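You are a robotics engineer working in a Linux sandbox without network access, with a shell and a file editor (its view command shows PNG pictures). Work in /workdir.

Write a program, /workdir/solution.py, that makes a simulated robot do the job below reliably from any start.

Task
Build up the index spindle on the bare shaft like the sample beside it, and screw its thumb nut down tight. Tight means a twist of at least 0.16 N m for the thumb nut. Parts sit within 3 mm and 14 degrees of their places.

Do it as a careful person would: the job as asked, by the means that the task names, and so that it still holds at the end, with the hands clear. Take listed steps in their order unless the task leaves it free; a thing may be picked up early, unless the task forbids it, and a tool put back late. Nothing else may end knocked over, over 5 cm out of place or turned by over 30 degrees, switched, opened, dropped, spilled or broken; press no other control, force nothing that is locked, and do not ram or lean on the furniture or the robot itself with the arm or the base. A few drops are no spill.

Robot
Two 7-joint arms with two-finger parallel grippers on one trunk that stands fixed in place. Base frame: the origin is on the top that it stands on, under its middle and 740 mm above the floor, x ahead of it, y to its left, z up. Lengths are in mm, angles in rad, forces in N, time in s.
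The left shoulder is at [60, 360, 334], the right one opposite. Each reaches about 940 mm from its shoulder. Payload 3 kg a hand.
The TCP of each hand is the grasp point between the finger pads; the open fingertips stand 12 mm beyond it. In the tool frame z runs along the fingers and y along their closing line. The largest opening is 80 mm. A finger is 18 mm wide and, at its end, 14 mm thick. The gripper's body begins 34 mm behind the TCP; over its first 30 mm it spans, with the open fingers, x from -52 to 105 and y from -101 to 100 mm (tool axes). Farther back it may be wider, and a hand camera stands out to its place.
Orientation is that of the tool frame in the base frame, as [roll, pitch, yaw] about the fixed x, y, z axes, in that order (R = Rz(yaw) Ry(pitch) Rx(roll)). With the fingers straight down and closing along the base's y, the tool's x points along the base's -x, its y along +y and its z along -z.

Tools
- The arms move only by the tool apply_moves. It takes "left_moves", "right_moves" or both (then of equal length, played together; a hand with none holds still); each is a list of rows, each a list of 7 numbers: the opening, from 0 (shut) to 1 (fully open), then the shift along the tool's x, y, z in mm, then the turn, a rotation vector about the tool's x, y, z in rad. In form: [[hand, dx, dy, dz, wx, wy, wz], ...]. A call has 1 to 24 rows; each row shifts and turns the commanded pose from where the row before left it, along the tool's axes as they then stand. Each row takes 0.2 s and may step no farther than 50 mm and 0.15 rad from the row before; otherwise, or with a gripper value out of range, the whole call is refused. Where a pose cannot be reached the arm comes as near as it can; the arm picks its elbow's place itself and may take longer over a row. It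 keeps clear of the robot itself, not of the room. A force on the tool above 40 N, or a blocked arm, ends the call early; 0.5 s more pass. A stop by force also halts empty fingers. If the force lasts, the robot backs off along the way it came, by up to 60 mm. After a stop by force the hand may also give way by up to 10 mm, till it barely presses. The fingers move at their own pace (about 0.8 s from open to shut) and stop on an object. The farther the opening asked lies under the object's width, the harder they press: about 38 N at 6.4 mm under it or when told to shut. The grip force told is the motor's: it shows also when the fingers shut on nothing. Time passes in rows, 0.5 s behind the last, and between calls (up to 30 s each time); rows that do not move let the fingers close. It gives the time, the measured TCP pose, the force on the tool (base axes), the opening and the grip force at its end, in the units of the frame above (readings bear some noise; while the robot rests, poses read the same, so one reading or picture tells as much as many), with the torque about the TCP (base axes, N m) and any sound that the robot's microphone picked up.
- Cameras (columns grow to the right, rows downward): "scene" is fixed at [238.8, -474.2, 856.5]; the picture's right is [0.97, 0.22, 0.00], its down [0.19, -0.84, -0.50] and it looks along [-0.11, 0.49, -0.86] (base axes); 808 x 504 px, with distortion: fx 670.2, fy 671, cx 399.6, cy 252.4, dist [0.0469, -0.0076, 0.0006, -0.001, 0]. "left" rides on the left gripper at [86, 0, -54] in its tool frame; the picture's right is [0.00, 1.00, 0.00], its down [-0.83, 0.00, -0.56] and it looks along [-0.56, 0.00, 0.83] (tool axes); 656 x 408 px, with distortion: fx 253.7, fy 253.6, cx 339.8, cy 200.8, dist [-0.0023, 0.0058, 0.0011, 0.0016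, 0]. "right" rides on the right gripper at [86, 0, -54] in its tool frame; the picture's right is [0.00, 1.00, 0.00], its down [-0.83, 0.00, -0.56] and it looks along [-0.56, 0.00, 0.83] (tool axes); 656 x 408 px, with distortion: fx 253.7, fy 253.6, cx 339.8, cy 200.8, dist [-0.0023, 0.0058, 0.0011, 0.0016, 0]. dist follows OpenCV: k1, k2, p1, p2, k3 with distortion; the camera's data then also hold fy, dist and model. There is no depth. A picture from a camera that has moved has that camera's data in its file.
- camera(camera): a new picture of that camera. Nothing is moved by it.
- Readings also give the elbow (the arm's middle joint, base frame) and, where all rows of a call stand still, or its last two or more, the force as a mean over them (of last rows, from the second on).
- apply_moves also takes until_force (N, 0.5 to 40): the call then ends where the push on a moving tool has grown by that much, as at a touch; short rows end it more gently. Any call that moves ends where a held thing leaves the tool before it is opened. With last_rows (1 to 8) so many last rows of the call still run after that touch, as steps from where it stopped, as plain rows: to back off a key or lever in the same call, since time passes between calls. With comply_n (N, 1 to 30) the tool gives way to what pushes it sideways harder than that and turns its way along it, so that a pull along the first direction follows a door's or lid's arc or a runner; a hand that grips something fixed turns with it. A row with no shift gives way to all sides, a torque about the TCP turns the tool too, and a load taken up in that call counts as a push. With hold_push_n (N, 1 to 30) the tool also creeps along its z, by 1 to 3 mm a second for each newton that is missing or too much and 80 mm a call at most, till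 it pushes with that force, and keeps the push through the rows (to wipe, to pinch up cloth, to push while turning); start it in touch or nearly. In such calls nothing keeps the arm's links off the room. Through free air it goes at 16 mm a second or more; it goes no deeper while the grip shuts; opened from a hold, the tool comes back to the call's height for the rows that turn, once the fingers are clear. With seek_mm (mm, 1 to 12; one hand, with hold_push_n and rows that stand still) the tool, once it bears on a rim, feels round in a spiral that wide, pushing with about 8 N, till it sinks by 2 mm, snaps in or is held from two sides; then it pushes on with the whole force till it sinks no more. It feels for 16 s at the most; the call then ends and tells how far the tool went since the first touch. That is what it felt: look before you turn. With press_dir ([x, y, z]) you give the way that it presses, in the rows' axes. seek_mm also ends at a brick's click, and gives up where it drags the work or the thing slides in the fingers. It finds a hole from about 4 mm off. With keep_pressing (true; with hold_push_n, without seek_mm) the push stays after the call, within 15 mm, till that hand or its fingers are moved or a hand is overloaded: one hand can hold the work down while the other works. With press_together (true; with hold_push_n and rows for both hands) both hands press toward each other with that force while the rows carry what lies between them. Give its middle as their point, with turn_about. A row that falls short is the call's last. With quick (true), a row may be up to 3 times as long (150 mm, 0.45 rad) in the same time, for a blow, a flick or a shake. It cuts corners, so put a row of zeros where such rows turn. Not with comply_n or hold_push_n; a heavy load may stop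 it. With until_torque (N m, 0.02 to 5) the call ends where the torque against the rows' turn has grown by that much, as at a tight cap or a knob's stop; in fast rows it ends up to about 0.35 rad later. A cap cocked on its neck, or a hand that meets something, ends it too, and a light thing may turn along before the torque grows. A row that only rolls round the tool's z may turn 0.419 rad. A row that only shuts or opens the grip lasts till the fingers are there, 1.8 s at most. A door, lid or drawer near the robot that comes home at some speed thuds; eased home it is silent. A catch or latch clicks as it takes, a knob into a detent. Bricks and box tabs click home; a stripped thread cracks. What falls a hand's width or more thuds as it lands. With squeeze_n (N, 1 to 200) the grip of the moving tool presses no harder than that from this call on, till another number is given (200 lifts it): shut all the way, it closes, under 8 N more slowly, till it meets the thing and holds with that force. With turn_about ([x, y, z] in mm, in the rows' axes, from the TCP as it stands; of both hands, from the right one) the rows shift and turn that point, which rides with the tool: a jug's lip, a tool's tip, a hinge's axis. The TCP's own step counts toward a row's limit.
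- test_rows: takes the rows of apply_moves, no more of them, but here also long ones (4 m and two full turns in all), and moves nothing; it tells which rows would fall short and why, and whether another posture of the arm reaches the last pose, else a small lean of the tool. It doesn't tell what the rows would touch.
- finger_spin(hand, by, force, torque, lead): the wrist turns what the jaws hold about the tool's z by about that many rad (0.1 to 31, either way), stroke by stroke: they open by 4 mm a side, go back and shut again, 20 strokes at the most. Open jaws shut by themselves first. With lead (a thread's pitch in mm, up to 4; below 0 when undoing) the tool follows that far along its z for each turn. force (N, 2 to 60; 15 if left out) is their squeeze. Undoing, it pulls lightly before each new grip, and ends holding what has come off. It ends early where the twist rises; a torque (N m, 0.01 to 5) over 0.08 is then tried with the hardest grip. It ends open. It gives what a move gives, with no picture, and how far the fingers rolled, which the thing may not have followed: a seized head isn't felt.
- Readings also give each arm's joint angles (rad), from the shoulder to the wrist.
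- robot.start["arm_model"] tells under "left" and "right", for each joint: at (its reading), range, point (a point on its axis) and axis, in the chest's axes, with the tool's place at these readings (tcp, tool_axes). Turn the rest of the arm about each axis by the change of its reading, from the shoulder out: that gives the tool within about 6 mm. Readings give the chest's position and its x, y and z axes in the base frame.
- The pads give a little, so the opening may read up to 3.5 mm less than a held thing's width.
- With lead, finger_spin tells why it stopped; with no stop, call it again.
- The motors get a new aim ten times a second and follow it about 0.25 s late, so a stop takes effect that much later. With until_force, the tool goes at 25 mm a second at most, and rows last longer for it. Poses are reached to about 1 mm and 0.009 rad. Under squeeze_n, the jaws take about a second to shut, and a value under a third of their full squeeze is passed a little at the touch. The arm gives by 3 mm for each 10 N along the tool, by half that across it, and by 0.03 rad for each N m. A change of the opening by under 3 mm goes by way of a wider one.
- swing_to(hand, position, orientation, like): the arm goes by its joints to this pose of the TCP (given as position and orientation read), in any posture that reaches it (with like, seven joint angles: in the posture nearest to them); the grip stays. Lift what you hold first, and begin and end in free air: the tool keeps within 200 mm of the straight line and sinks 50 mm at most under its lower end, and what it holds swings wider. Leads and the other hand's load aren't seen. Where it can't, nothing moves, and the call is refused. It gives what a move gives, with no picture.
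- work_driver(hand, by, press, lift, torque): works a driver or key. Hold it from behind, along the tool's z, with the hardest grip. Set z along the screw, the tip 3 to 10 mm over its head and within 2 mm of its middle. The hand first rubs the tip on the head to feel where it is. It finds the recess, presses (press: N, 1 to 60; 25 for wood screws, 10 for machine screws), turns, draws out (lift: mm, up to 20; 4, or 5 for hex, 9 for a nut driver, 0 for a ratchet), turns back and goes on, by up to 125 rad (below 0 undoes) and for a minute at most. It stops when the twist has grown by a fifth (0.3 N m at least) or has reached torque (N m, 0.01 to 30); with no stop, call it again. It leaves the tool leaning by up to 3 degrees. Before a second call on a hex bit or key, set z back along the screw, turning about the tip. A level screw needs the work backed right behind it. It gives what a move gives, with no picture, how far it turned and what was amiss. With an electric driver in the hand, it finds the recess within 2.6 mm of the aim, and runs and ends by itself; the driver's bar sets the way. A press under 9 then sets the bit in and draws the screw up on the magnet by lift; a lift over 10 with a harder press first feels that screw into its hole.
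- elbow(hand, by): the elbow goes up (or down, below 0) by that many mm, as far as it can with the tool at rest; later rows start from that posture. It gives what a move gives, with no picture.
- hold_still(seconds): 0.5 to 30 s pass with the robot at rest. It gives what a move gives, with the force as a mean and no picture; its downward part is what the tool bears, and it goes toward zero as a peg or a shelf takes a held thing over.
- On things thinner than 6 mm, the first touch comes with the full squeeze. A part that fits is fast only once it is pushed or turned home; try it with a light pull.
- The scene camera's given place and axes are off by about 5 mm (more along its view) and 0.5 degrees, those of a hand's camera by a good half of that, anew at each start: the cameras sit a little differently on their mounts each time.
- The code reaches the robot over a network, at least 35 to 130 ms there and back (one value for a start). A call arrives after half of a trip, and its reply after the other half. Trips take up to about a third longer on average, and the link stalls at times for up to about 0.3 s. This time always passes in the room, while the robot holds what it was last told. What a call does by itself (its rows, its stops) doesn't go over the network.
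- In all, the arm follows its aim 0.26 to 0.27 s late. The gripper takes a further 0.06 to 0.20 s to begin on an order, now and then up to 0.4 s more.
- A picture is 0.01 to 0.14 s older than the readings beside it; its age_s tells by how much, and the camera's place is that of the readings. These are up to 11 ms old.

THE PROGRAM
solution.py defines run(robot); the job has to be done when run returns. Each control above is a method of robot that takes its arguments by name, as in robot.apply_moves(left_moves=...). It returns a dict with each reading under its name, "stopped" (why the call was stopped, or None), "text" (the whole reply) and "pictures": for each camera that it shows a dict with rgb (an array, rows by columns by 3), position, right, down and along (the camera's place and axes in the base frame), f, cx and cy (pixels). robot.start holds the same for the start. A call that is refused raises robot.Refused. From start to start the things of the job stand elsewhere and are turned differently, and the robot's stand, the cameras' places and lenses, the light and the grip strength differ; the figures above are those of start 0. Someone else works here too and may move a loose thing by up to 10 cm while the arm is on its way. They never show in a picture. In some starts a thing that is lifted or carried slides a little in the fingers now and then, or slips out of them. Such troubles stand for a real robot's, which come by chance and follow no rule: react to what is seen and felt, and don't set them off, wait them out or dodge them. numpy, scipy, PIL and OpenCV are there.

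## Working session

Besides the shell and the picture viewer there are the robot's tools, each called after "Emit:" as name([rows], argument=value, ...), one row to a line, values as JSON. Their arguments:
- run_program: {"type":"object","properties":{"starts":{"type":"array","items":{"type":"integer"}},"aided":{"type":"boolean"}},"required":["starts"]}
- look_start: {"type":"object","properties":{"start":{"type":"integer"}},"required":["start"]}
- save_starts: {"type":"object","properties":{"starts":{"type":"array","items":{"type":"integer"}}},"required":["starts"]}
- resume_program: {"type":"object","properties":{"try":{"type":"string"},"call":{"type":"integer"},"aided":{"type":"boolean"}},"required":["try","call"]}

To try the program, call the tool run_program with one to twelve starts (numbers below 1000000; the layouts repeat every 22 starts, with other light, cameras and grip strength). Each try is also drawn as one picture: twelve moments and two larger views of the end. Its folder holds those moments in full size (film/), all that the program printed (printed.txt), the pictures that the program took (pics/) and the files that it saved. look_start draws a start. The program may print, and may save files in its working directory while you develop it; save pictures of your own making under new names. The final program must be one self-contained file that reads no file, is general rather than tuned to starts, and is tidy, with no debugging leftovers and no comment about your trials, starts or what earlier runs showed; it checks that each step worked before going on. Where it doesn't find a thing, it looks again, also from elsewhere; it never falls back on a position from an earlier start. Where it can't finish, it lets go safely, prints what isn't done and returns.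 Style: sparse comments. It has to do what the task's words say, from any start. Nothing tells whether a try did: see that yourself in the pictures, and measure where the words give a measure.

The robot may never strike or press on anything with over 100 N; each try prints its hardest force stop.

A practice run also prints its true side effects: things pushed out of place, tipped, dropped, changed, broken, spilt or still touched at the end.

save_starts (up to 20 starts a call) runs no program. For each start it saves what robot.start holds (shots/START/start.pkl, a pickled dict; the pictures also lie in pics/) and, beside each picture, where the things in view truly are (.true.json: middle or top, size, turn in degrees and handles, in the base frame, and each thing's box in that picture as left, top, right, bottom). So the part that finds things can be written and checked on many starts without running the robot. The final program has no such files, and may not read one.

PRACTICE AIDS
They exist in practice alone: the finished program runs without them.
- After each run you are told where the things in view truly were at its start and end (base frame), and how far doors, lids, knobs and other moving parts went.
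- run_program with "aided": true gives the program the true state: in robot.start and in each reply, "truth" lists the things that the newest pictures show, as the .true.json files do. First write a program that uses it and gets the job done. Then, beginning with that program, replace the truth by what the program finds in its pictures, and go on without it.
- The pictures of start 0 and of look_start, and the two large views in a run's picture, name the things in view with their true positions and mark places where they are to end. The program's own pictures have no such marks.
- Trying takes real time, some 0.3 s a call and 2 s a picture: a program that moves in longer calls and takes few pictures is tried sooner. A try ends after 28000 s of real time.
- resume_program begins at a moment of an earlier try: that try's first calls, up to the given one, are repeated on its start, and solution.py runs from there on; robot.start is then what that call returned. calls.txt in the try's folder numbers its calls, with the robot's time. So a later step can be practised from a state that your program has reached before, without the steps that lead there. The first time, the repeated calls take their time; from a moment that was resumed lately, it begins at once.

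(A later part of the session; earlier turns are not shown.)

```bash
cd /workdir/dev; sed -n 44,72p s_see.py; cat s_arm.py s_eye.py
```

```text
    def pixels(self, points):
        p, R = self.camera()
        seen = (points - p) @ (self.K @ R.T).T
        return seen[..., :2] / np.maximum(seen[..., 2:], 1)

    def at_level(self, pixels, z):
        """Where the lines of sight through the pixels come down to the height z."""
        p, R = self.camera()
        rays = np.concatenate([pixels, np.ones_like(pixels[..., :1])], -1) @ (R @ np.linalg.inv(self.K)).T
        return p + rays * ((z - p[2]) / np.minimum(rays[..., 2], -1e-3))[..., None]

    def cover(self, image, points):
        """Blacks out what the convex hull of the points hides."""
        p, R = self.camera()
        corners = np.clip(self.pixels(points[(points - p) @ R[:, 2] > 5]), -1e4, 1e4).round().astype(np.int32)
        if len(corners):
            cv2.fillConvexPoly(image, cv2.convexHull(corners), 0)

    @cached_property
    def colours(self):
        """For each pixel the number of its colour in COLOURS, judged against the green mat."""
        light = np.log(cv2.GaussianBlur(self.rgb, (0, 0), 0.8).clip(0) + 8)
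        tone = np.dstack([light[..., 0] - light[..., 1], light[..., 2] - light[..., 1], 0.12 * light[..., 1]])
        green = (tone[..., 0] < -0.15) & (abs(tone[..., 1] + 0.13) < 0.15)
        tone -= np.median(tone[green], 0) if green.sum() > 500 else (-0.27, -0.13, 0.56)
        return np.argmin([((tone - colour) ** 2).sum(2) for colour in COLOURS.values()], 0)

    def shows(self, colour):


# ---------------------------------------------------------------- moving

NEAR = 130.0


class Stuck(Exception):
    """The job can't go on."""


class Arms:
    """The robot's controls and its latest readings."""

    def __init__(self, robot, bench):
        self.robot, self.bench, self.readings = robot, bench, dict(robot.start)
        self.opening = {hand: 80.0 for hand in HANDS}
        self.hand = "right"  # the one at work

    def call(self, control, **arguments):
        reply = getattr(self.robot, control)(**arguments)
        self.readings.update(reply)
        return reply

    def read(self, hand, name):
        return np.array(self.readings[f"{hand}_{name}"], float)

    def joints(self, hand):
        return self.read(hand, "joint angles")

    def pose(self, hand):
        return self.read(hand, "position"), Rotation.from_euler("xyz", self.read(hand, "orientation")).as_matrix()

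    def miss(self, hand, pose):
        p, R = self.pose(hand)
        return np.linalg.norm(p - pose[0]) + 50 * np.linalg.norm(rotvec(R.T @ pose[1]))

    def rows(self, hand, poses):
        return [[self.opening[hand] / 80, *(A.T @ (b - a)).tolist(), *rotvec(A.T @ B).tolist()]
                for (a, A), (b, B) in zip(poses, poses[1:])]

    def can_follow(self, hand, poses):
        rows = self.rows(hand, [self.pose(hand)] + poses)
        return "fall short" not in self.robot.test_rows(**{f"{hand}_moves": rows})["text"]

    def move(self, hand, pose, step=25.0, **options):
        """Goes straight to the pose; false if it was stopped or fell short."""
        rows = self.rows(hand, trace([self.pose(hand), pose], step))
        for n in range(0, len(rows), 24):
            if self.call("apply_moves", **{f"{hand}_moves": rows[n:n + 24]}, **options)["stopped"]:
                return False
        return self.miss(hand, pose) < 6

    def roll(self, hand, angle, step, sink=0.0, **options):
        """Goes forward by `sink` and then turns about the tool's z; false if it was stopped."""
        n, opening = int(np.ceil(abs(angle) / step)), self.opening[hand] / 80
        rows = [[opening, 0, 0, sink, 0, 0, 0]] * (sink > 0) + [[opening, 0, 0, 0, 0, 0, angle / n]] * n
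        return not self.call("apply_moves", **{f"{hand}_moves": rows}, **options)["stopped"]

    def grip(self, hand, opening, squeeze=200):
        self.opening[hand] = opening = float(min(opening, 80))
        self.call("apply_moves", **{f"{hand}_moves": [[opening / 80, 0, 0, 0, 0, 0, 0]] * 3}, squeeze_n=squeeze)
        return self.read(hand, "grip_width")

    def swing(self, space, q):
        """Goes by the joints to a posture, or else straight to its pose if that way is free."""
        hand, now = space.hand, self.joints(space.hand)
        p, R = tool_pose(hand, q)
        try:
            stopped = self.call("swing_to", hand=hand, position=p.tolist(), like=q.tolist(),
                                orientation=Rotation.from_matrix(R).as_euler("xyz").tolist())["stopped"]
        except self.robot.Refused:
            free = joint_distance(now, q) < NEAR or rate(space, [self.pose(hand), (p, R)], now[None])[2][0] > 0
            stopped = not (free and self.move(hand, (p, R)))
        return not stopped and joint_distance(self.joints(hand), q) < NEAR

    def space(self, hand):
        return Space(hand, self.joints(OTHER[hand]), self.bench.wall, self.bench.things(), self.opening[hand])

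    def travel(self, hand, goal):
        """Brings an empty hand to a posture, or at least to its pose, round everything that is known."""
        space = self.space(hand)
        for stride, margin in ((500, 22), (250, 22), (250, 15), (120, 15)):
            path = plan_path(space, self.joints(hand), goal, self.bench.rng, margin)
            if path is None:
                continue
            stops = [q for a, b in zip(path, path[1:]) for q in np.linspace(a, b, int(joint_distance(a, b) / stride) + 2)[1:]]
            if all(self.swing(space, q) for q in stops) or self.miss(hand, tool_pose(hand, goal)) < 6:
                return True
        return False

    def make_way(self, hand):
        """Parks the other arm, so that this one can work."""
        if not (is_parked(self.joints(OTHER[hand])) or self.travel(OTHER[hand], PARK)):
            raise Stuck(f"the {OTHER[hand]} arm didn't get out of the way")
        self.hand = hand

    def visit(self, hand, poses):
        """Brings an empty hand to that one of the poses which is near and roomy."""
        q = np.concatenate([plain_postures(hand, *pose) for pose in poses])
        room = self.bench.space(hand, self.opening[hand]).travel_room(q) if len(q) else np.empty(0)
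        order = np.argsort(500 * twist(q) + joint_distance(q, self.joints(hand)) - 30 * np.minimum(room, 30))
        order = order[room[order] > 10]
        if len(order):
            self.make_way(hand)
        return any(self.travel(hand, q[k]) for k in order[:16:15])


# ---------------------------------------------------------------- looking

CLEAR = 0.58
AROUND = np.radians(np.arange(0, 360, 30))


def viewing_poses(x, y, distance, pitch, yaws=AROUND):
    """Tool poses from which the hand's camera looks at a point of the bench."""
    return [((x, y, 0) - R @ (CAMERA_AT + distance * CAMERA_ALONG), R) for R in (tool_axes(yaw, pitch) for yaw in yaws)]


def colour_share(part, view, pose):
    pixels = view.pixels(part.cloud(pose))[None]
    return sample(view.shows(part.colour), pixels).sum() / (sample(view.free, pixels).sum() + 5)


def fit_of(part, views, pose, blur=0):
    return part.shape.score(views, pose[0][None], pose[1][None], blur)[0]


class Eyes:
    """Takes pictures with the hands' cameras and enters what they show in the model of the bench."""

    def __init__(self, arms, bench):
        self.arms, self.bench, self.mounts, self.calibrated = arms, bench, {}, set()

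    def look(self, hand):
        self.arms.call("hold_still", seconds=0.5)
        picture, tool = self.arms.robot.camera(camera=hand)["pictures"][hand], self.arms.pose(hand)
        mount = self.mounts.setdefault(hand, Mount.given(picture, tool))
        return View(picture, mount, tool, self.arms.read(hand, "grip_width"))

    def look_from(self, hand, *choices):
        """A view from one pose of each choice that the hand gets to."""
        return [self.look(hand) for poses in choices if self.arms.visit(hand, poses)]

    def survey(self):
        """Finds the wall, the spindle, the sample and the parts in plain sight."""
        bench, views = self.bench, [self.look(hand) for hand in HANDS]
        bench.wall = find_wall(views) or bench.wall
        for hand, pitch in (("right", 0.45), ("left", 0.25), ("right", 0.1)):
            views = self.look_from(hand, *(viewing_poses(210, y, 340, pitch) for y in (-170, 0, 190)))
            plates = find_plates(views) if views else []
            if len(plates) == 2:
                break
        else:
            raise Stuck("the spindle and its sample weren't found")
        bench.spindle, bench.sample = sorted(plates, key=lambda plate: sum(
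            colour_share(part, view, part.seated(plate)) for part in bench.parts if part.colour != "grey" for view in views))
        views += self.calibrate(hand, views)
        bench.wall = find_wall(views) or bench.wall
        for yaws in (AROUND, AROUND[:6], AROUND[6:], AROUND[3:9]):
            views += self.look_from(hand, [pose for distance in (240, 300, 360) for pose in viewing_poses(*bench.sample[:2], distance, 0, yaws)])
            if self.read_sample(views):
                break
        else:
            raise Stuck("the sample's order couldn't be made out")
        for part in bench.parts:
            self.notice(part, views)

    def calibrate(self, hand, earlier=()):
        """Looks at the spindle's screws from all sides, which corrects both its place and the camera's mount."""
        views = []
        self.arms.grip(hand, 80)
        for first in (0.0, 0.8, 0.4):
            views += self.look_from(hand, *([((*self.bench.spindle[:2], 0) + z * UP, tool_axes(first + n * np.pi / 2 + aside, pitch))
                                             for aside in (-0.5, 0, 0.5) for pitch in (0, 0.25)]
                                            for n, z in enumerate((150, 260, 150, 260))))
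            place = adjust([*earlier, *views], self.bench.spindle, 9, self.mounts[hand])
            if place is not None:
                self.bench.move_spindle(place)
                self.calibrated.add(hand)
                return views
        raise Stuck("the screws of the spindle's base weren't seen well enough")

    def read_sample(self, views):
        """Puts the parts in the order in which they sit on the sample; false if that doesn't show clearly."""
        bench, (*sleeves, nut) = self.bench, self.bench.parts
        rough = next((plate for plate in find_plates(views) if np.linalg.norm(plate[:2] - bench.sample[:2]) < 40), bench.sample)
        place = adjust(views, rough, 5)
        bench.sample = rough if place is None else place

        def likeness(order):
            poses = [(part, part.seated(bench.sample)) for part in stack(order)]
            return sum(fit_of(part, views, pose, 1) + 50 * sum(colour_share(part, view, pose) for view in views) for part, pose in poses)

        likenesses = {order: likeness(order) for order in permutations(sleeves)}
        second, best = sorted(likenesses, key=likenesses.get)[-2:]
        bench.parts = stack([*best, nut])
        return likenesses[best] > max(likenesses[second] + 80, 300)

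    def check_spindle(self, view):
        """Corrects the spindle's place, also if it has been pushed; false if its screws don't show."""
        old = self.bench.spindle
        place = adjust([view], old, 4)
        if place is None:
            near = [plate for plate in find_plates([view]) if np.linalg.norm(plate[:2] - old[:2]) < 130]
            place = adjust([view], near[0], 4) if near else adjust([view], old, 12)
        if place is not None:
            self.bench.move_spindle(np.array([*place[:2], old[2] + wrap(2 * (place[2] - old[2])) / 2]))
        return place is not None

    def find_spindle(self, hand):
        """Looks at the spindle from farther off, till its place is known again."""
        for distance, pitch in product((260, 340), (0.45, 0.1)):
            if any(map(self.check_spindle, self.look_from(hand, viewing_poses(*self.bench.spindle[:2], distance, pitch)))):
                return
        raise Stuck("the spindle is no longer in sight")

    def spots(self, part, view):
        mask = view.shows(part.colour) | view.free * (view.rgb.min(2) > 235)
        for cloud in self.bench.fixtures():
            view.cover(mask, cloud)
        return [spot for spot in spots_of(view, mask, part.shape.size) if spot[0] < self.bench.wall]

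    def rested(self, part, view, pose):
        """The pose moved along the line of sight till the part rests on what is under it."""
        at, R = pose
        if abs(R[2, 2]) > 0.985:
            R = turned(np.cross(R[:, 2], np.sign(R[2, 2]) * UP)) @ R
        if part.reversible and R[2, 2] < 0:
            at, R = at + R[:, 2] * part.shape.height, R @ rot(0, np.pi)
        cloud, eye = part.cloud((at, R)), view.camera()[0]
        lowest = cloud[np.argmin(cloud[:, 2])]
        level = min(self.bench.levels(cloud.mean(0)), key=lambda z: abs(z - lowest[2]))
        return part.shape.refine([view], (at + (eye - at) * (level - lowest[2]) / (eye[2] - at[2]), R), UPRIGHT, (2, 1.5) + (1,) * 5)

    def recognise(self, part, view, spot, tipped):
        """How clearly the part shows round the spot, and its pose."""
        search = partial(part.shape.search, [view], spot, self.bench.levels(spot), self.bench.rng)
        pose = search(False)
        if tipped:
            other = self.rested(part, view, search(True))
            doubt = 1.25 if 0.2 < other[1][2, 2] or -0.98 < other[1][2, 2] < -0.2 else 1.05
            pose = other if other[1][2, 2] < 0.99 and fit_of(part, [view], other) > doubt * fit_of(part, [view], pose) else pose
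        likely = self.bench.has_room(part, pose) and colour_share(part, view, pose) > 0.15
        return likely * part.shape.clearness([view], pose), pose

    def notice(self, part, views, tipped=False):
        """Enters the part's pose if it lies loose in one of the views, upright or (with `tipped`) in any way."""
        clearness, pose = max((self.recognise(part, view, spot, tipped) for view in views for spot in self.spots(part, view)),
                              key=lambda found: found[0], default=(0, None))
        if clearness > CLEAR:
            part.pose = pose
        return clearness > CLEAR

    def notice_on_shaft(self, part, view):
        """Enters the part's pose if it shows on the shaft: snug on it, or else hanging loosely round the thread."""
        (x, y, flat), turns = self.bench.spindle, np.arange(0, 2 * np.pi, 0.2) if part.shape.keyed else [0.0]
        z, turn = np.array(list(product(np.arange(part.seat - 3, TIP + 1), turns))).T
        at, R = (x, y, 0) + np.outer(z, UP), rot(2, flat + turn)
        for spread in (np.diag([0, 0, 2, 0, 0, 0.1])[[2, 5]], np.diag([1, 1, 1, 0.1, 0.1, 0.1])):
            pose = part.shape.best([view], at, R, spread, 1, 4)
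            near = np.linalg.norm(pose[0][:2] - (x, y)) < 5 and pose[0][2] > part.seat - 4
            if near and part.shape.clearness([view], pose) > 0.36 and colour_share(part, view, pose) > 0.25:
                part.pose = pose
                return True
        return False

    def inspect(self, part, hand):
        """Looks down on the spindle; true if the part is where it belongs."""
        view, part.pose = self.look(hand), None
        if not self.check_spindle(view):
            self.find_spindle(hand)
        return self.notice_on_shaft(part, view) and self.bench.is_home(part)

    def find(self, part, hand):
        """Looks for a part, first near the hand and then all over the bench."""
        bench, here = self.bench, self.arms.pose(hand)[0][:2]
        targets = sorted(product((40, 180, 320), (-270, -90, 90, 270)), key=lambda target: np.linalg.norm(target - here))
        stations = [(here, 280, 0.45), (bench.spindle[:2], 230, 0.0)] + [(target, 260, 0.45) for target in targets]
        stations += [(target, 220, 0.0) for target in targets]
        for target, distance, pitch in stations:
            for looking in (hand, OTHER[hand]):
                views = self.look_from(looking, viewing_poses(*target, distance, pitch))
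                if views:
                    hand = looking
                    break
            if any(self.notice(part, [view], True) or self.notice_on_shaft(part, view) for view in views):
                return
        raise Stuck(f"the {part.name} wasn't found")

    def in_grip(self, part, view):
        """The pose in the tool's frame of a part that has just been gripped where it lay."""
        known, seen = (relative(view.tool, pose) for pose in (part.pose, part.shape.refine([view], part.pose, UPRIGHT)))
        at, R = seen if abs(seen[0][0] - known[0][0]) > 3 else known
        return at - (0, (at + R[:, 2] * part.shape.height / 2)[1], 0), R

    def in_hand(self, part, view, held):
        """How the part sits in the fingers by now: only turned a little, unless it has clearly slid."""
        before = compose(view.tool, held)
        freedoms = np.array([[*4 * UP, 0, 0, 0], [0, 0, 0, *0.06 * view.tool[1][:, 1]], [0, 0, 0, *0.06 * before[1][:, 2]]])
        now = part.shape.refine([view], before, freedoms, (4, 3, 3, 2, 2, 1.5, 1.2, 1, 1, 1, 1))
        turn = rotvec(before[1].T @ now[1])
        if abs(now[0][2] - before[0][2]) + 20 * np.hypot(*turn[:2]) > 2.5:
            return relative(view.tool, now)
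        return held[0], held[1] @ rot(2, turn[2])
```

```bash
cd /workdir/dev; cat s_job.py; cat d_log.py; cat e13.py
```

```text
# ---------------------------------------------------------------- the job

TWIST = 0.23
NUDGES = [(0, 0, 0), (0, 0, 0), (0, 0, 0.1), (0, 0, -0.1), (1.2, 0, 0), (-1.2, 0, 0), (0, 1.2, 0), (0, -1.2, 0),
          (0, 0, 0.2), (0, 0, -0.2), (2.5, 0, 0), (-2.5, 0, 0), (0, 2.5, 0), (0, -2.5, 0)]


class Slipped(Exception):
    """The part has left the fingers."""


class Job:
    def __init__(self, robot):
        self.bench = Bench(wall=max(robot.start[f"{hand}_position"][0] for hand in HANDS) + 30)
        self.arms = Arms(robot, self.bench)
        self.eyes = Eyes(self.arms, self.bench)
        self.tight = False

    def build(self):
        self.eyes.survey()
        for part in self.bench.parts:
            self.fit(part)
        self.tighten(self.bench.parts[-1])

    def fit(self, part):
        """Brings a part onto the shaft, whatever happens to it on the way."""
        for _ in range(16):
            if part.pose is None:
                self.eyes.find(part, self.arms.hand)
            if self.bench.is_home(part):
                part.fitted = True
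                return
            plan = self.approach(part)
            held = plan and self.take(part, plan)
            if held:
                try:
                    self.deliver(part, plan, held)
                except Slipped:
                    self.let_go(plan.hand, plan.grasp.opening)
                    part.pose = None
        raise Stuck(f"the {part.name} didn't get onto the shaft")

    def approach(self, part):
        """Brings a hand over the part. Gives the plan that suits what is seen from there, if there is one."""
        arms, bench, eyes = self.arms, self.bench, self.eyes
        plan = bench.plan(part, {hand: arms.joints(hand) for hand in HANDS})
        if plan is None:
            if not part.failed and part.doubted:
                raise Stuck(f"the {part.name} lies where neither hand can take it")
            part.pose, part.failed, part.doubted = None, (), True
            return None
        hand, before = plan.hand, part.pose
        if hand not in eyes.calibrated:
            eyes.calibrate(hand)
        arms.make_way(hand)
        arms.grip(hand, plan.grasp.opening)
        if not (arms.travel(hand, plan.joints) and arms.move(hand, plan.grasp.way_out(part)[1])):
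            return part.rule_out(plan)
        view = eyes.look(hand)
        for other in bench.parts:
            if other is not part and not other.fitted:
                eyes.notice(other, [view])
        if not (eyes.notice_on_shaft(part, view) if bench.on_shaft(part) else eyes.notice(part, [view], True)):
            part.rule_out(plan)
            part.pose = None
            return None
        grasp = plan.grasp.following(part, before)
        if grasp is None:
            return None
        ways = bench.ways(part, hand, grasp, plan.direct, np.clip(plan.merit - 6, 1, 8), arms.joints(hand)[None])
        return max(ways, key=lambda way: way.merit, default=None) or part.rule_out(plan)

    def take(self, part, plan):
        """Grips the part. Gives its pose in the tool's frame, or None with the hand back above it."""
        arms, hand, grasp = self.arms, plan.hand, plan.grasp
        at, hover, up = grasp.way_out(part)
        if not arms.can_follow(hand, [hover, at, hover, up, plan.over, plan.down]):
            return part.rule_out(plan)
        if arms.move(hand, hover) and arms.move(hand, (0.5 * (at[0] + hover[0]), at[1])) and arms.move(hand, at, 3, until_force=8):
            if abs(arms.grip(hand, 0) + 1.3 - grasp.width) < 3:
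                return self.eyes.in_grip(part, self.eyes.look(hand))
            arms.grip(hand, grasp.opening)
        arms.move(hand, hover)
        return part.rule_out(plan)

    def carry(self, hand, pose, step=20.0, **options):
        """A move with a part in the hand."""
        width = self.arms.read(hand, "grip_width")
        arrived = self.arms.move(hand, pose, step, **options)
        if "left the tool" in (self.arms.readings["stopped"] or "") or self.arms.read(hand, "grip_width") < min(width - 5, 15):
            raise Slipped
        return arrived

    def deliver(self, part, plan, held):
        """Takes the gripped part to its goal, or else back to where it was."""
        hand, start, in_sight = plan.hand, plan.grasp.way_out(part), True
        way, passed = [*start[1:], plan.over], start[:1]
        while way and self.carry(hand, way[0]):
            passed.append(way.pop(0))
        if not way:
            view = self.eyes.look(hand)
            held = self.eyes.in_hand(part, view, held)
            if not plan.direct:
                part.set_downs += 1
                return self.set_down(part, plan, held, plan.down)
            in_sight = self.eyes.check_spindle(view)
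            if in_sight and (self.start_nut if part is self.bench.parts[-1] else self.thread)(part, hand, held):
                self.let_go(hand, plan.grasp.opening)
                return self.eyes.inspect(part, hand)
            self.carry(hand, at_height(self.arms.pose(hand), plan.over[0][2]), 8)
        for pose in passed[:0:-1]:
            self.carry(hand, pose)
        part.rule_out(plan)
        self.set_down(part, plan, held, start[0])
        if not in_sight:
            self.eyes.find_spindle(hand)

    def set_down(self, part, plan, held, down):
        arms, hand = self.arms, plan.hand
        self.carry(hand, at_height(down, down[0][2] + 12), until_force=10)
        self.carry(hand, at_height(down, down[0][2] - 1.5), 1.3, until_force=4)
        part.pose = compose(arms.pose(hand), held)
        arms.grip(hand, plan.grasp.opening)
        arms.move(hand, backed(arms.pose(hand)), 15)
        if not self.eyes.notice(part, [self.eyes.look(hand)], True):
            part.pose = None

    def lower(self, part, hand, held, start, end, nudge=(0, 0, 0)):
        """Takes the held part down the shaft between two heights; gives the height that its underside gets to."""
        axis = compose(self.arms.pose(hand), held)[1][:, 0]
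        flat = self.bench.spindle[2] + nudge[2] if part.shape.keyed else np.arctan2(axis[1], axis[0])
        p, R = self.bench.onto_shaft(part, held, flat)[0]
        p = p + R @ (*nudge[:2], 0) - CARRY * UP
        # The flat leaves the thread less room on its side of the bore.
        aside = ring(0.8 * part.shape.keyed * (start > TIP), 0, flat)
        self.carry(hand, at_height(self.arms.pose(hand), p[2] + start))
        self.carry(hand, (p + aside + start * UP, R))
        self.carry(hand, (p + end * UP, R), 1.2, until_force=8)
        return compose(self.arms.pose(hand), held)[0][2]

    def thread(self, part, hand, held):
        """Slides a sleeve over the shaft's shoulder, trying round where it catches; false if it doesn't go on."""
        height = TIP
        for nudge in NUDGES:
            height = self.lower(part, hand, held, height + 3, SHOULDER_TOP - 9, nudge)
            if height < SHOULDER_TOP - 5:
                pose = self.arms.pose(hand)
                self.carry(hand, at_height(pose, max(pose[0][2] - height + part.seat + 1, PALM_LIMIT)), 2.5, until_force=10)
                return True
        return False

    def start_nut(self, nut, hand, held):
        """Sets the nut on the start of its thread; false if it doesn't go on."""
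        for _ in range(3):
            if self.lower(nut, hand, held, TIP + 3, TIP - 7.5) > TIP - 4:
                self.arms.call("apply_moves", **{f"{hand}_moves": [[0] * 7] * 2}, hold_push_n=8, seek_mm=4,
                               press_dir=(-self.arms.pose(hand)[1][2]).tolist())
            if compose(self.arms.pose(hand), held)[0][2] < TIP - 4:
                return True
        return False

    def let_go(self, hand, opening):
        """Opens the hand and takes it up clear of the shaft."""
        self.arms.grip(hand, opening)
        clear = backed(self.arms.pose(hand), 20)
        self.arms.move(hand, clear, 10)
        self.arms.move(hand, at_height(clear, max(clear[0][2], TIP + 45)))

    def tighten(self, nut):
        """Spins the nut down to its seat and then pulls it tight."""
        if not any(self.work_nut(nut, self.spin) and self.work_nut(nut, self.pull_tight) for _ in range(5)):
            raise Stuck("the thumb nut didn't come tight")
        self.tight = True

    def work_nut(self, nut, action):
        """Does something with a hand round the nut; true if that went well and the nut then shows on its seat."""
        hand = self.reach_nut(nut)
        done = action(hand, nut)
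        self.let_go(hand, NUT_OPENING)
        if not self.eyes.inspect(nut, hand):
            nut.fitted = False
            self.fit(nut)
        return done and nut.pose[0][2] < nut.seat + 2

    def reach_nut(self, nut):
        """Puts an open hand round the nut, upright and with room to roll."""
        arms, bench = self.arms, self.bench
        lift = (nut.pose[0][2] + 15) * UP
        for hand, q in bench.spinning_postures((*bench.spindle[:2], 0) + lift, {hand: arms.joints(hand) for hand in HANDS})[:8]:
            if hand not in self.eyes.calibrated:
                self.eyes.calibrate(hand)
            arms.make_way(hand)
            arms.grip(hand, NUT_OPENING)
            at = (*bench.spindle[:2], 0) + lift, tool_pose(hand, q)[1]
            if arms.travel(hand, q) and arms.can_follow(hand, [at, (at[0], at[1] @ rot(2, -STROKE))]):
                if arms.move(hand, backed(at, 20)) and arms.move(hand, at, 3, until_force=8):
                    return hand
                self.let_go(hand, NUT_OPENING)
        raise Stuck("no hand got round the thumb nut")

    def spin(self, hand, nut):
        """Spins the nut on, stroke by stroke and with a light grip; true once it bears."""
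        arms, lead = self.arms, PITCH * STROKE / (2 * np.pi)
        for _ in range(int((nut.pose[0][2] - nut.seat) / lead) + 7):
            if not arms.roll(hand, -STROKE, 0.41):
                break
            arms.grip(hand, 0, squeeze=12)
            if not arms.roll(hand, STROKE, 0.31, lead, until_torque=0.08):
                return True
            arms.grip(hand, NUT_OPENING)
        return False

    def pull_tight(self, hand, nut):
        """Turns the nut in small steps till the twist is reached, pressing down so that the base stays put."""
        arms, twists = self.arms, []
        arms.roll(hand, -STROKE / 2, 0.41)
        arms.grip(hand, 0)
        while len(twists) < 20 and sum(twists[-3:]) < 3 * TWIST:
            arms.roll(hand, 0.036, 0.02, sink=0 if twists else 2.5)
            twists.append(arms.read(hand, "torque")[2])
        return sum(twists[-3:]) > 3 * 0.87 * TWIST

    def withdraw(self):
        """Sets down what may still be held and leaves the hand open, well above the work."""
        arms, hand = self.arms, self.arms.hand
        if arms.opening[hand] == 0 and arms.read(hand, "grip_width") > 5:
            arms.move(hand, at_height(arms.pose(hand), 15), 5, until_force=5)
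        self.let_go(hand, max(arms.opening[hand], arms.read(hand, "grip_width") + 16 * (arms.opening[hand] == 0)))
        arms.move(hand, at_height(arms.pose(hand), max(arms.pose(hand)[0][2], 220)))


def run(robot):
    job = Job(robot)
    try:
        job.build()
    except (Stuck, robot.Refused) as trouble:
        print(f"Stopped: {trouble}.")
    with suppress(robot.Refused):
        job.withdraw()
    undone = [f"the {part.name} isn't on the shaft" for part in job.bench.parts if not part.fitted]
    undone += ["the thumb nut isn't tight"] * (not job.tight)
    print(f"Not done: {', '.join(undone)}." if undone else "The spindle is built and its thumb nut is tight.")


# ================= dev logging (not in the final program)
import pickle, time, traceback, sys
np.set_printoptions(suppress=True, precision=1, linewidth=200)
DEV = dict(T={}, n=0, job=None, tag='', seen=set(), trace=[])
def log(*a): print('%.0f' % DEV['job'].arms.readings['time_s'], *a)
def note(*a): DEV['trace'].append(' '.join(map(str, ('%.1f' % DEV['job'].arms.readings['time_s'],) + a))); open('trace.txt', 'a').write(DEV['trace'][-1] + '\n')
def truth(part):
    t = DEV['T'].get(part.name.split()[-1])
    if not t: return None
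    c = np.array(t['centre'], float); a = np.radians(t['yaw'] - 90)
    if t['tilt'] < 8:
        if part.name == 'flag': c[:2] += 8 * np.array([np.cos(a), np.sin(a)])
        c[2] -= round(part.shape.height) / 2
    return c, a, t['tilt']
def versus(part, pose):
    t = truth(part)
    if pose is None: return 'None' + ('' if t is None else ' true %s t%d' % (t[0], t[2]))
    s = '%s t%.0f y%.0f' % (pose[0], np.degrees(np.arccos(np.clip(pose[1][2, 2], -1, 1))), np.degrees(np.arctan2(pose[1][1, 0], pose[1][0, 0])))
    return s if t is None else s + ' err %s y%.0f T%d' % (pose[0] - t[0], part.shape.keyed * np.degrees(wrap(np.arctan2(pose[1][1, 0], pose[1][0, 0]) - t[1])), t[2])
def patch(cls, name):
    def deco(f):
        old = getattr(cls, name); setattr(cls, name, lambda self, *a, **k: f(lambda: old(self, *a, **k), self, *a, **k))
    return deco
class Spy:
    def __init__(self, robot): self.r, self.start, self.Refused = robot, robot.start, robot.Refused
    def __getattr__(self, name):
        def f(**k):
            try: o = getattr(self.r, name)(**k)
            except self.r.Refused as e: note('REFUSED', name, str(e)[:300]); raise
            for t in o.get('truth', []): DEV['T'][t['name'].split()[-1]] = t
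            if name == 'camera': DEV['pic'] = o['pictures'][k['camera']]; DEV['seen'] = {t['name'].split()[-1] for t in o.get('truth', [])}
            if name == 'test_rows' and 'fall short' in o['text']: note('TEST', o['text'][-400:])
            if o.get('stopped') or o.get('sound'): note(name, 'stopped:', o.get('stopped'), 'sound:', o.get('sound'))
            return o
        return f
@patch(Eyes, 'look')
def _(go, self, hand):
    v = go(); p = dict(DEV['pic']); p['rgb'] = cv2.imencode('.png', p['rgb'])[1]; b = self.bench
    f = sys._getframe(); names = []
    while f: names.append(f.f_code.co_name); f = f.f_back
    tag = next(n for n in names[1:] if n in ('calibrate', 'survey', 'find', 'approach', 'take', 'set_down', 'inspect', 'deliver', 'tighten', 'experiment'))
    pickle.dump(dict(pic=p, cam=hand, T=dict(DEV['T']), seen=DEV['seen'], mount=(v.mount.position, v.mount.axes, v.mount.error), spindle=b.spindle, sample=b.sample, wall=b.wall, part=DEV['tag'],
                     parts={q.name: (q.pose, q.fitted) for q in b.parts}, st={k: x for k, x in self.arms.readings.items() if k not in ('pictures', 'arm_model')}), open('p%03d_%s_%s.pkl' % (DEV['n'], DEV['tag'], tag), 'wb'))
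    note('look', DEV['n'], tag, hand, v.tool[0]); DEV['n'] += 1
    return v
@patch(Eyes, 'survey')
def _(go, self):
    go(); b = self.bench; log('survey', b.spindle[:2], '%.1f' % np.degrees(b.spindle[2]), b.sample[:2], b.wall, ''.join(p.name[0] for p in b.parts), 'missing', [p.name for p in b.parts if p.pose is None])
    for p in b.parts: note(' ', p.name, versus(p, p.pose))
@patch(Eyes, 'read_sample')
def _(go, self, views):
    r = go()
    if not r: log(' SAMPLE UNCLEAR', self.bench.sample, len(views))
    return r
@patch(Eyes, 'calibrate')
def _(go, self, hand, *a):
    r = go(); note('cal', hand, len(r), self.bench.spindle[:2].round(2).tolist(), self.mounts[hand].error * [1, 1, 1, 1e3, 1e3, 1e3]); return r
@patch(Eyes, 'recognise')
def _(go, self, part, view, spot, tipped):
    r = go()
    if tipped: note('   rec', part.name, '%.2f' % r[0], versus(part, r[1]))
    return r
@patch(Eyes, 'notice')
def _(go, self, part, views, tipped=False):
    old = part.pose; r = go()
    if tipped: note('  notice', part.name, r, versus(part, part.pose))
    if r and old and np.linalg.norm(old[0] - part.pose[0]) > 10 and (tipped or DEV['tag']): log(' moved', part.name, old[0], versus(part, part.pose))
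    return r
@patch(Eyes, 'notice_on_shaft')
def _(go, self, part, view):
    r = go(); note('  on shaft', part.name, r, versus(part, part.pose), '%.2f' % part.shape.clearness([view], part.pose) if r else '')
    if r and not self.bench.is_home(part): log(' HIGH', versus(part, part.pose))
    return r
@patch(Eyes, 'check_spindle')
def _(go, self, view):
    r = go(); b = self.bench.spindle; note('  spindle', r, len(screw_pixels(view, b, 3)), b[:2].round(2).tolist(), '%.1f' % np.degrees(b[2]), DEV['T'].get('base', {}).get('centre'), DEV['T'].get('base', {}).get('yaw')); return r
@patch(Eyes, 'find')
def _(go, self, part, hand):
    n = DEV['n']
    try: go()
    finally: log(' FIND', part.name, DEV['n'] - n, 'views', versus(part, part.pose))
@patch(Eyes, 'in_hand')
def _(go, self, part, view, held):
    r = go(); note('  in hand', versus(part, compose(view.tool, r)))
    if r[0] is not held[0]: log(' slid', r[0] - held[0], versus(part, compose(view.tool, r)))
    return r
@patch(Bench, 'plan')
def _(go, self, part, joints):
    t = time.process_time(); p = go()
    note('plan', part.name, versus(part, part.pose), p and '%s m%.0f p%.2f %s' % (p.hand, p.merit, np.arcsin(p.grasp.axes[2, 0]), 'direct' if p.direct else 'stage'), '%.0fs' % (time.process_time() - t))
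    if p is None: log(' NO PLAN', versus(part, part.pose))
    return p
@patch(Part, 'rule_out')
def _(go, self, plan):
    f = sys._getframe(2); log(' RULED OUT', self.name, f.f_code.co_name, f.f_lineno, DEV['job'].arms.readings['stopped']); return go()
@patch(Arms, 'travel')
def _(go, self, hand, goal):
    r = go()
    if not r: log(' TRAVEL FAILED', hand, self.joints(hand).round(2).tolist(), goal.round(2).tolist())
    return r
@patch(Job, 'fit')
def _(go, self, part):
    DEV['tag'] = part.name.split()[-1]; go(); note('FITTED', part.name, versus(part, part.pose))
@patch(Job, 'take')
def _(go, self, part, plan):
    r = go(); a = self.arms; note(' take', r and versus(part, compose(a.pose(plan.hand), r)), 'w', a.read(plan.hand, 'grip_width')); return r
@patch(Job, 'carry')
def _(go, self, hand, pose, step=20., **k):
    try: r = go()
    except Slipped: log(' SLIPPED at', self.arms.pose(hand)[0], self.arms.read(hand, 'grip_width')); raise
    if k or not r: note('   carry', r, k, self.arms.pose(hand)[0], 'short', self.arms.pose(hand)[0] - pose[0], 'F', self.arms.read(hand, 'ft_force'), self.arms.read(hand, 'torque').round(2).tolist())
    DEV['tries'] = DEV.get('tries', 0) + (step == 1.2)
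    return r
@patch(Job, 'thread')
def _(go, self, part, hand, held):
    DEV['tries'] = 0; r = go()
    if DEV['tries'] > 1 or not r: log(' thread', part.name, r, 'tries', DEV['tries'])
    return r
@patch(Job, 'start_nut')
def _(go, self, part, hand, held):
    DEV['tries'] = 0; DEV['seeks'] = 0; r = go()
    if DEV['seeks'] or not r: log(' start nut', r, 'tries', DEV['tries'], 'seeks', DEV['seeks'])
    return r
@patch(Job, 'pull_tight')
def _(go, self, hand, nut):
    DEV['tw'] = []; r = go(); log(' twists', r, DEV['tw'][2:], 'grip', self.arms.read(hand, 'finger_force')); return r
@patch(Job, 'set_down')
def _(go, self, part, plan, held, down):
    was = part.upright; go(); (note if was and part.pose and part.upright else log)(' set down', part.name, versus(part, part.pose))
@patch(Arms, 'call')
def _(go, self, control, **k):
    o = go()
    DEV['seeks'] = DEV.get('seeks', 0) + ('seek_mm' in k); DEV.setdefault('tw', []).append(round(float(self.read(self.hand, 'torque')[2]), 2))
    if control == 'finger_spin': note(' spin', self.pose(k['hand'])[0], o.get('fingers rolled'), o.get('strokes'), self.joints(k['hand']).round(2).tolist(), self.read(k['hand'], 'torque').round(3).tolist(), o['text'].split('chest axes')[-1][70:400].replace('\n', ' | '))
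    return o
@patch(Arms, 'roll')
def _(go, self, hand, angle, step, sink=0., **k):
    r = go()
    if angle > 1 or not r: note('  roll', r, self.pose(hand)[0], 'yaw %.2f' % yaw_of(self.pose(hand)[1]), self.joints(hand).round(2).tolist(), self.read(hand, 'ft_force'), self.read(hand, 'torque').round(2).tolist(), self.read(hand, 'grip_width'), self.read(hand, 'finger_force'))
    DEV['strokes'] = DEV.get('strokes', 0) + (angle > 1); return r
@patch(Job, 'spin')
def _(go, self, hand, nut):
    DEV['strokes'] = 0; r = go(); log(' spin', hand, r, DEV['strokes'], 'strokes', self.arms.read(hand, 'torque')[2].round(2)); return r
@patch(Eyes, 'find_spindle')
def _(go, self, hand):
    log(' FIND SPINDLE'); go(); log(' spindle at', self.bench.spindle)
@patch(Job, 'tighten')
def _(go, self, nut):
    go(); log('TIGHT', versus(nut, nut.pose))
@patch(Job, '__init__')
def _(go, self, robot):
    go(); DEV['job'] = self
plain_run = run
def run(robot):
    try: plain_run(Spy(robot))
    except Exception: traceback.print_exc(file=sys.stdout)


# dev: tip every part before fitting it
def sabotage(job, part, flip):
    global righting
    b = job.bench; keep = righting; righting = lambda part, held: (1.5, 0.0)
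    def plan(part, joints):
        opts = [(c, h, g, d) for c, h, g, d in b.usual_grasps(part, joints) if not d and abs(np.arcsin(g.axes[2, 0]) - (-0.45 if flip else 0)) < .01]
        if flip: opts = [(c, h, Grasp.upright(part, tool_axes(yaw_of(g.axes), -0.6)), d) for c, h, g, d in opts]
        ends = Bench.endings
        b.endings = lambda part, grasp, direct: [[(s + z * UP, tool_axes(yaw_of(grasp.axes) + t, 1.5)) for z in (150, max(rest_height(part, grasp.held(part), tool_axes(0, 1.5))))] for s in b.free_spots(part) for t in (0, .7, -.7, 1.4, -1.4, 2.1, -2.1, 2.8, -2.8)]
        return b.choose(part, joints, opts, 6)
    b.plan = plan
    try:
        for _ in range(3):
            if part.pose is None: job.eyes.find(part, job.arms.hand)
            if not part.upright: break
            p = job.approach(part); held = p and job.take(part, p)
            if held:
                righting = keep
                try: job.deliver(part, p, held)
                except Slipped: job.let_go(p.hand, p.grasp.opening); part.pose = None
                break
    except Stuck as e: log('sabotage stuck', e)
    finally:
        righting = keep; del b.plan; b.__dict__.pop('endings', None); part.failed, part.doubted, part.set_downs = (), False, 0
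    log('SABOTAGED', part.name, 'flip' if flip else 'side', versus(part, part.pose))
@patch(Job, 'fit')
def _(go, self, part):
    DEV['tag'] = part.name.split()[-1]
    k = int(self.arms.robot.start['left_position'][0] * 10) + self.bench.parts.index(part)
    sabotage(self, part, part.name in ('disc', 'flag') and k % 4 > 0 or part.name == 'thumb nut' and k % 2 == 0); go()
@patch(Bench, 'plan')
def _(go, self, part, joints):
    p = go()
    if p and not part.upright: log(' plan', part.name, p.hand, 'm%.0f' % p.merit, 'pitch %.2f -> %.2f left %.2f' % (np.arcsin(p.grasp.axes[2, 0]), *righting(part, p.grasp.held(part))), 'z', p.down[0])
    return p
```

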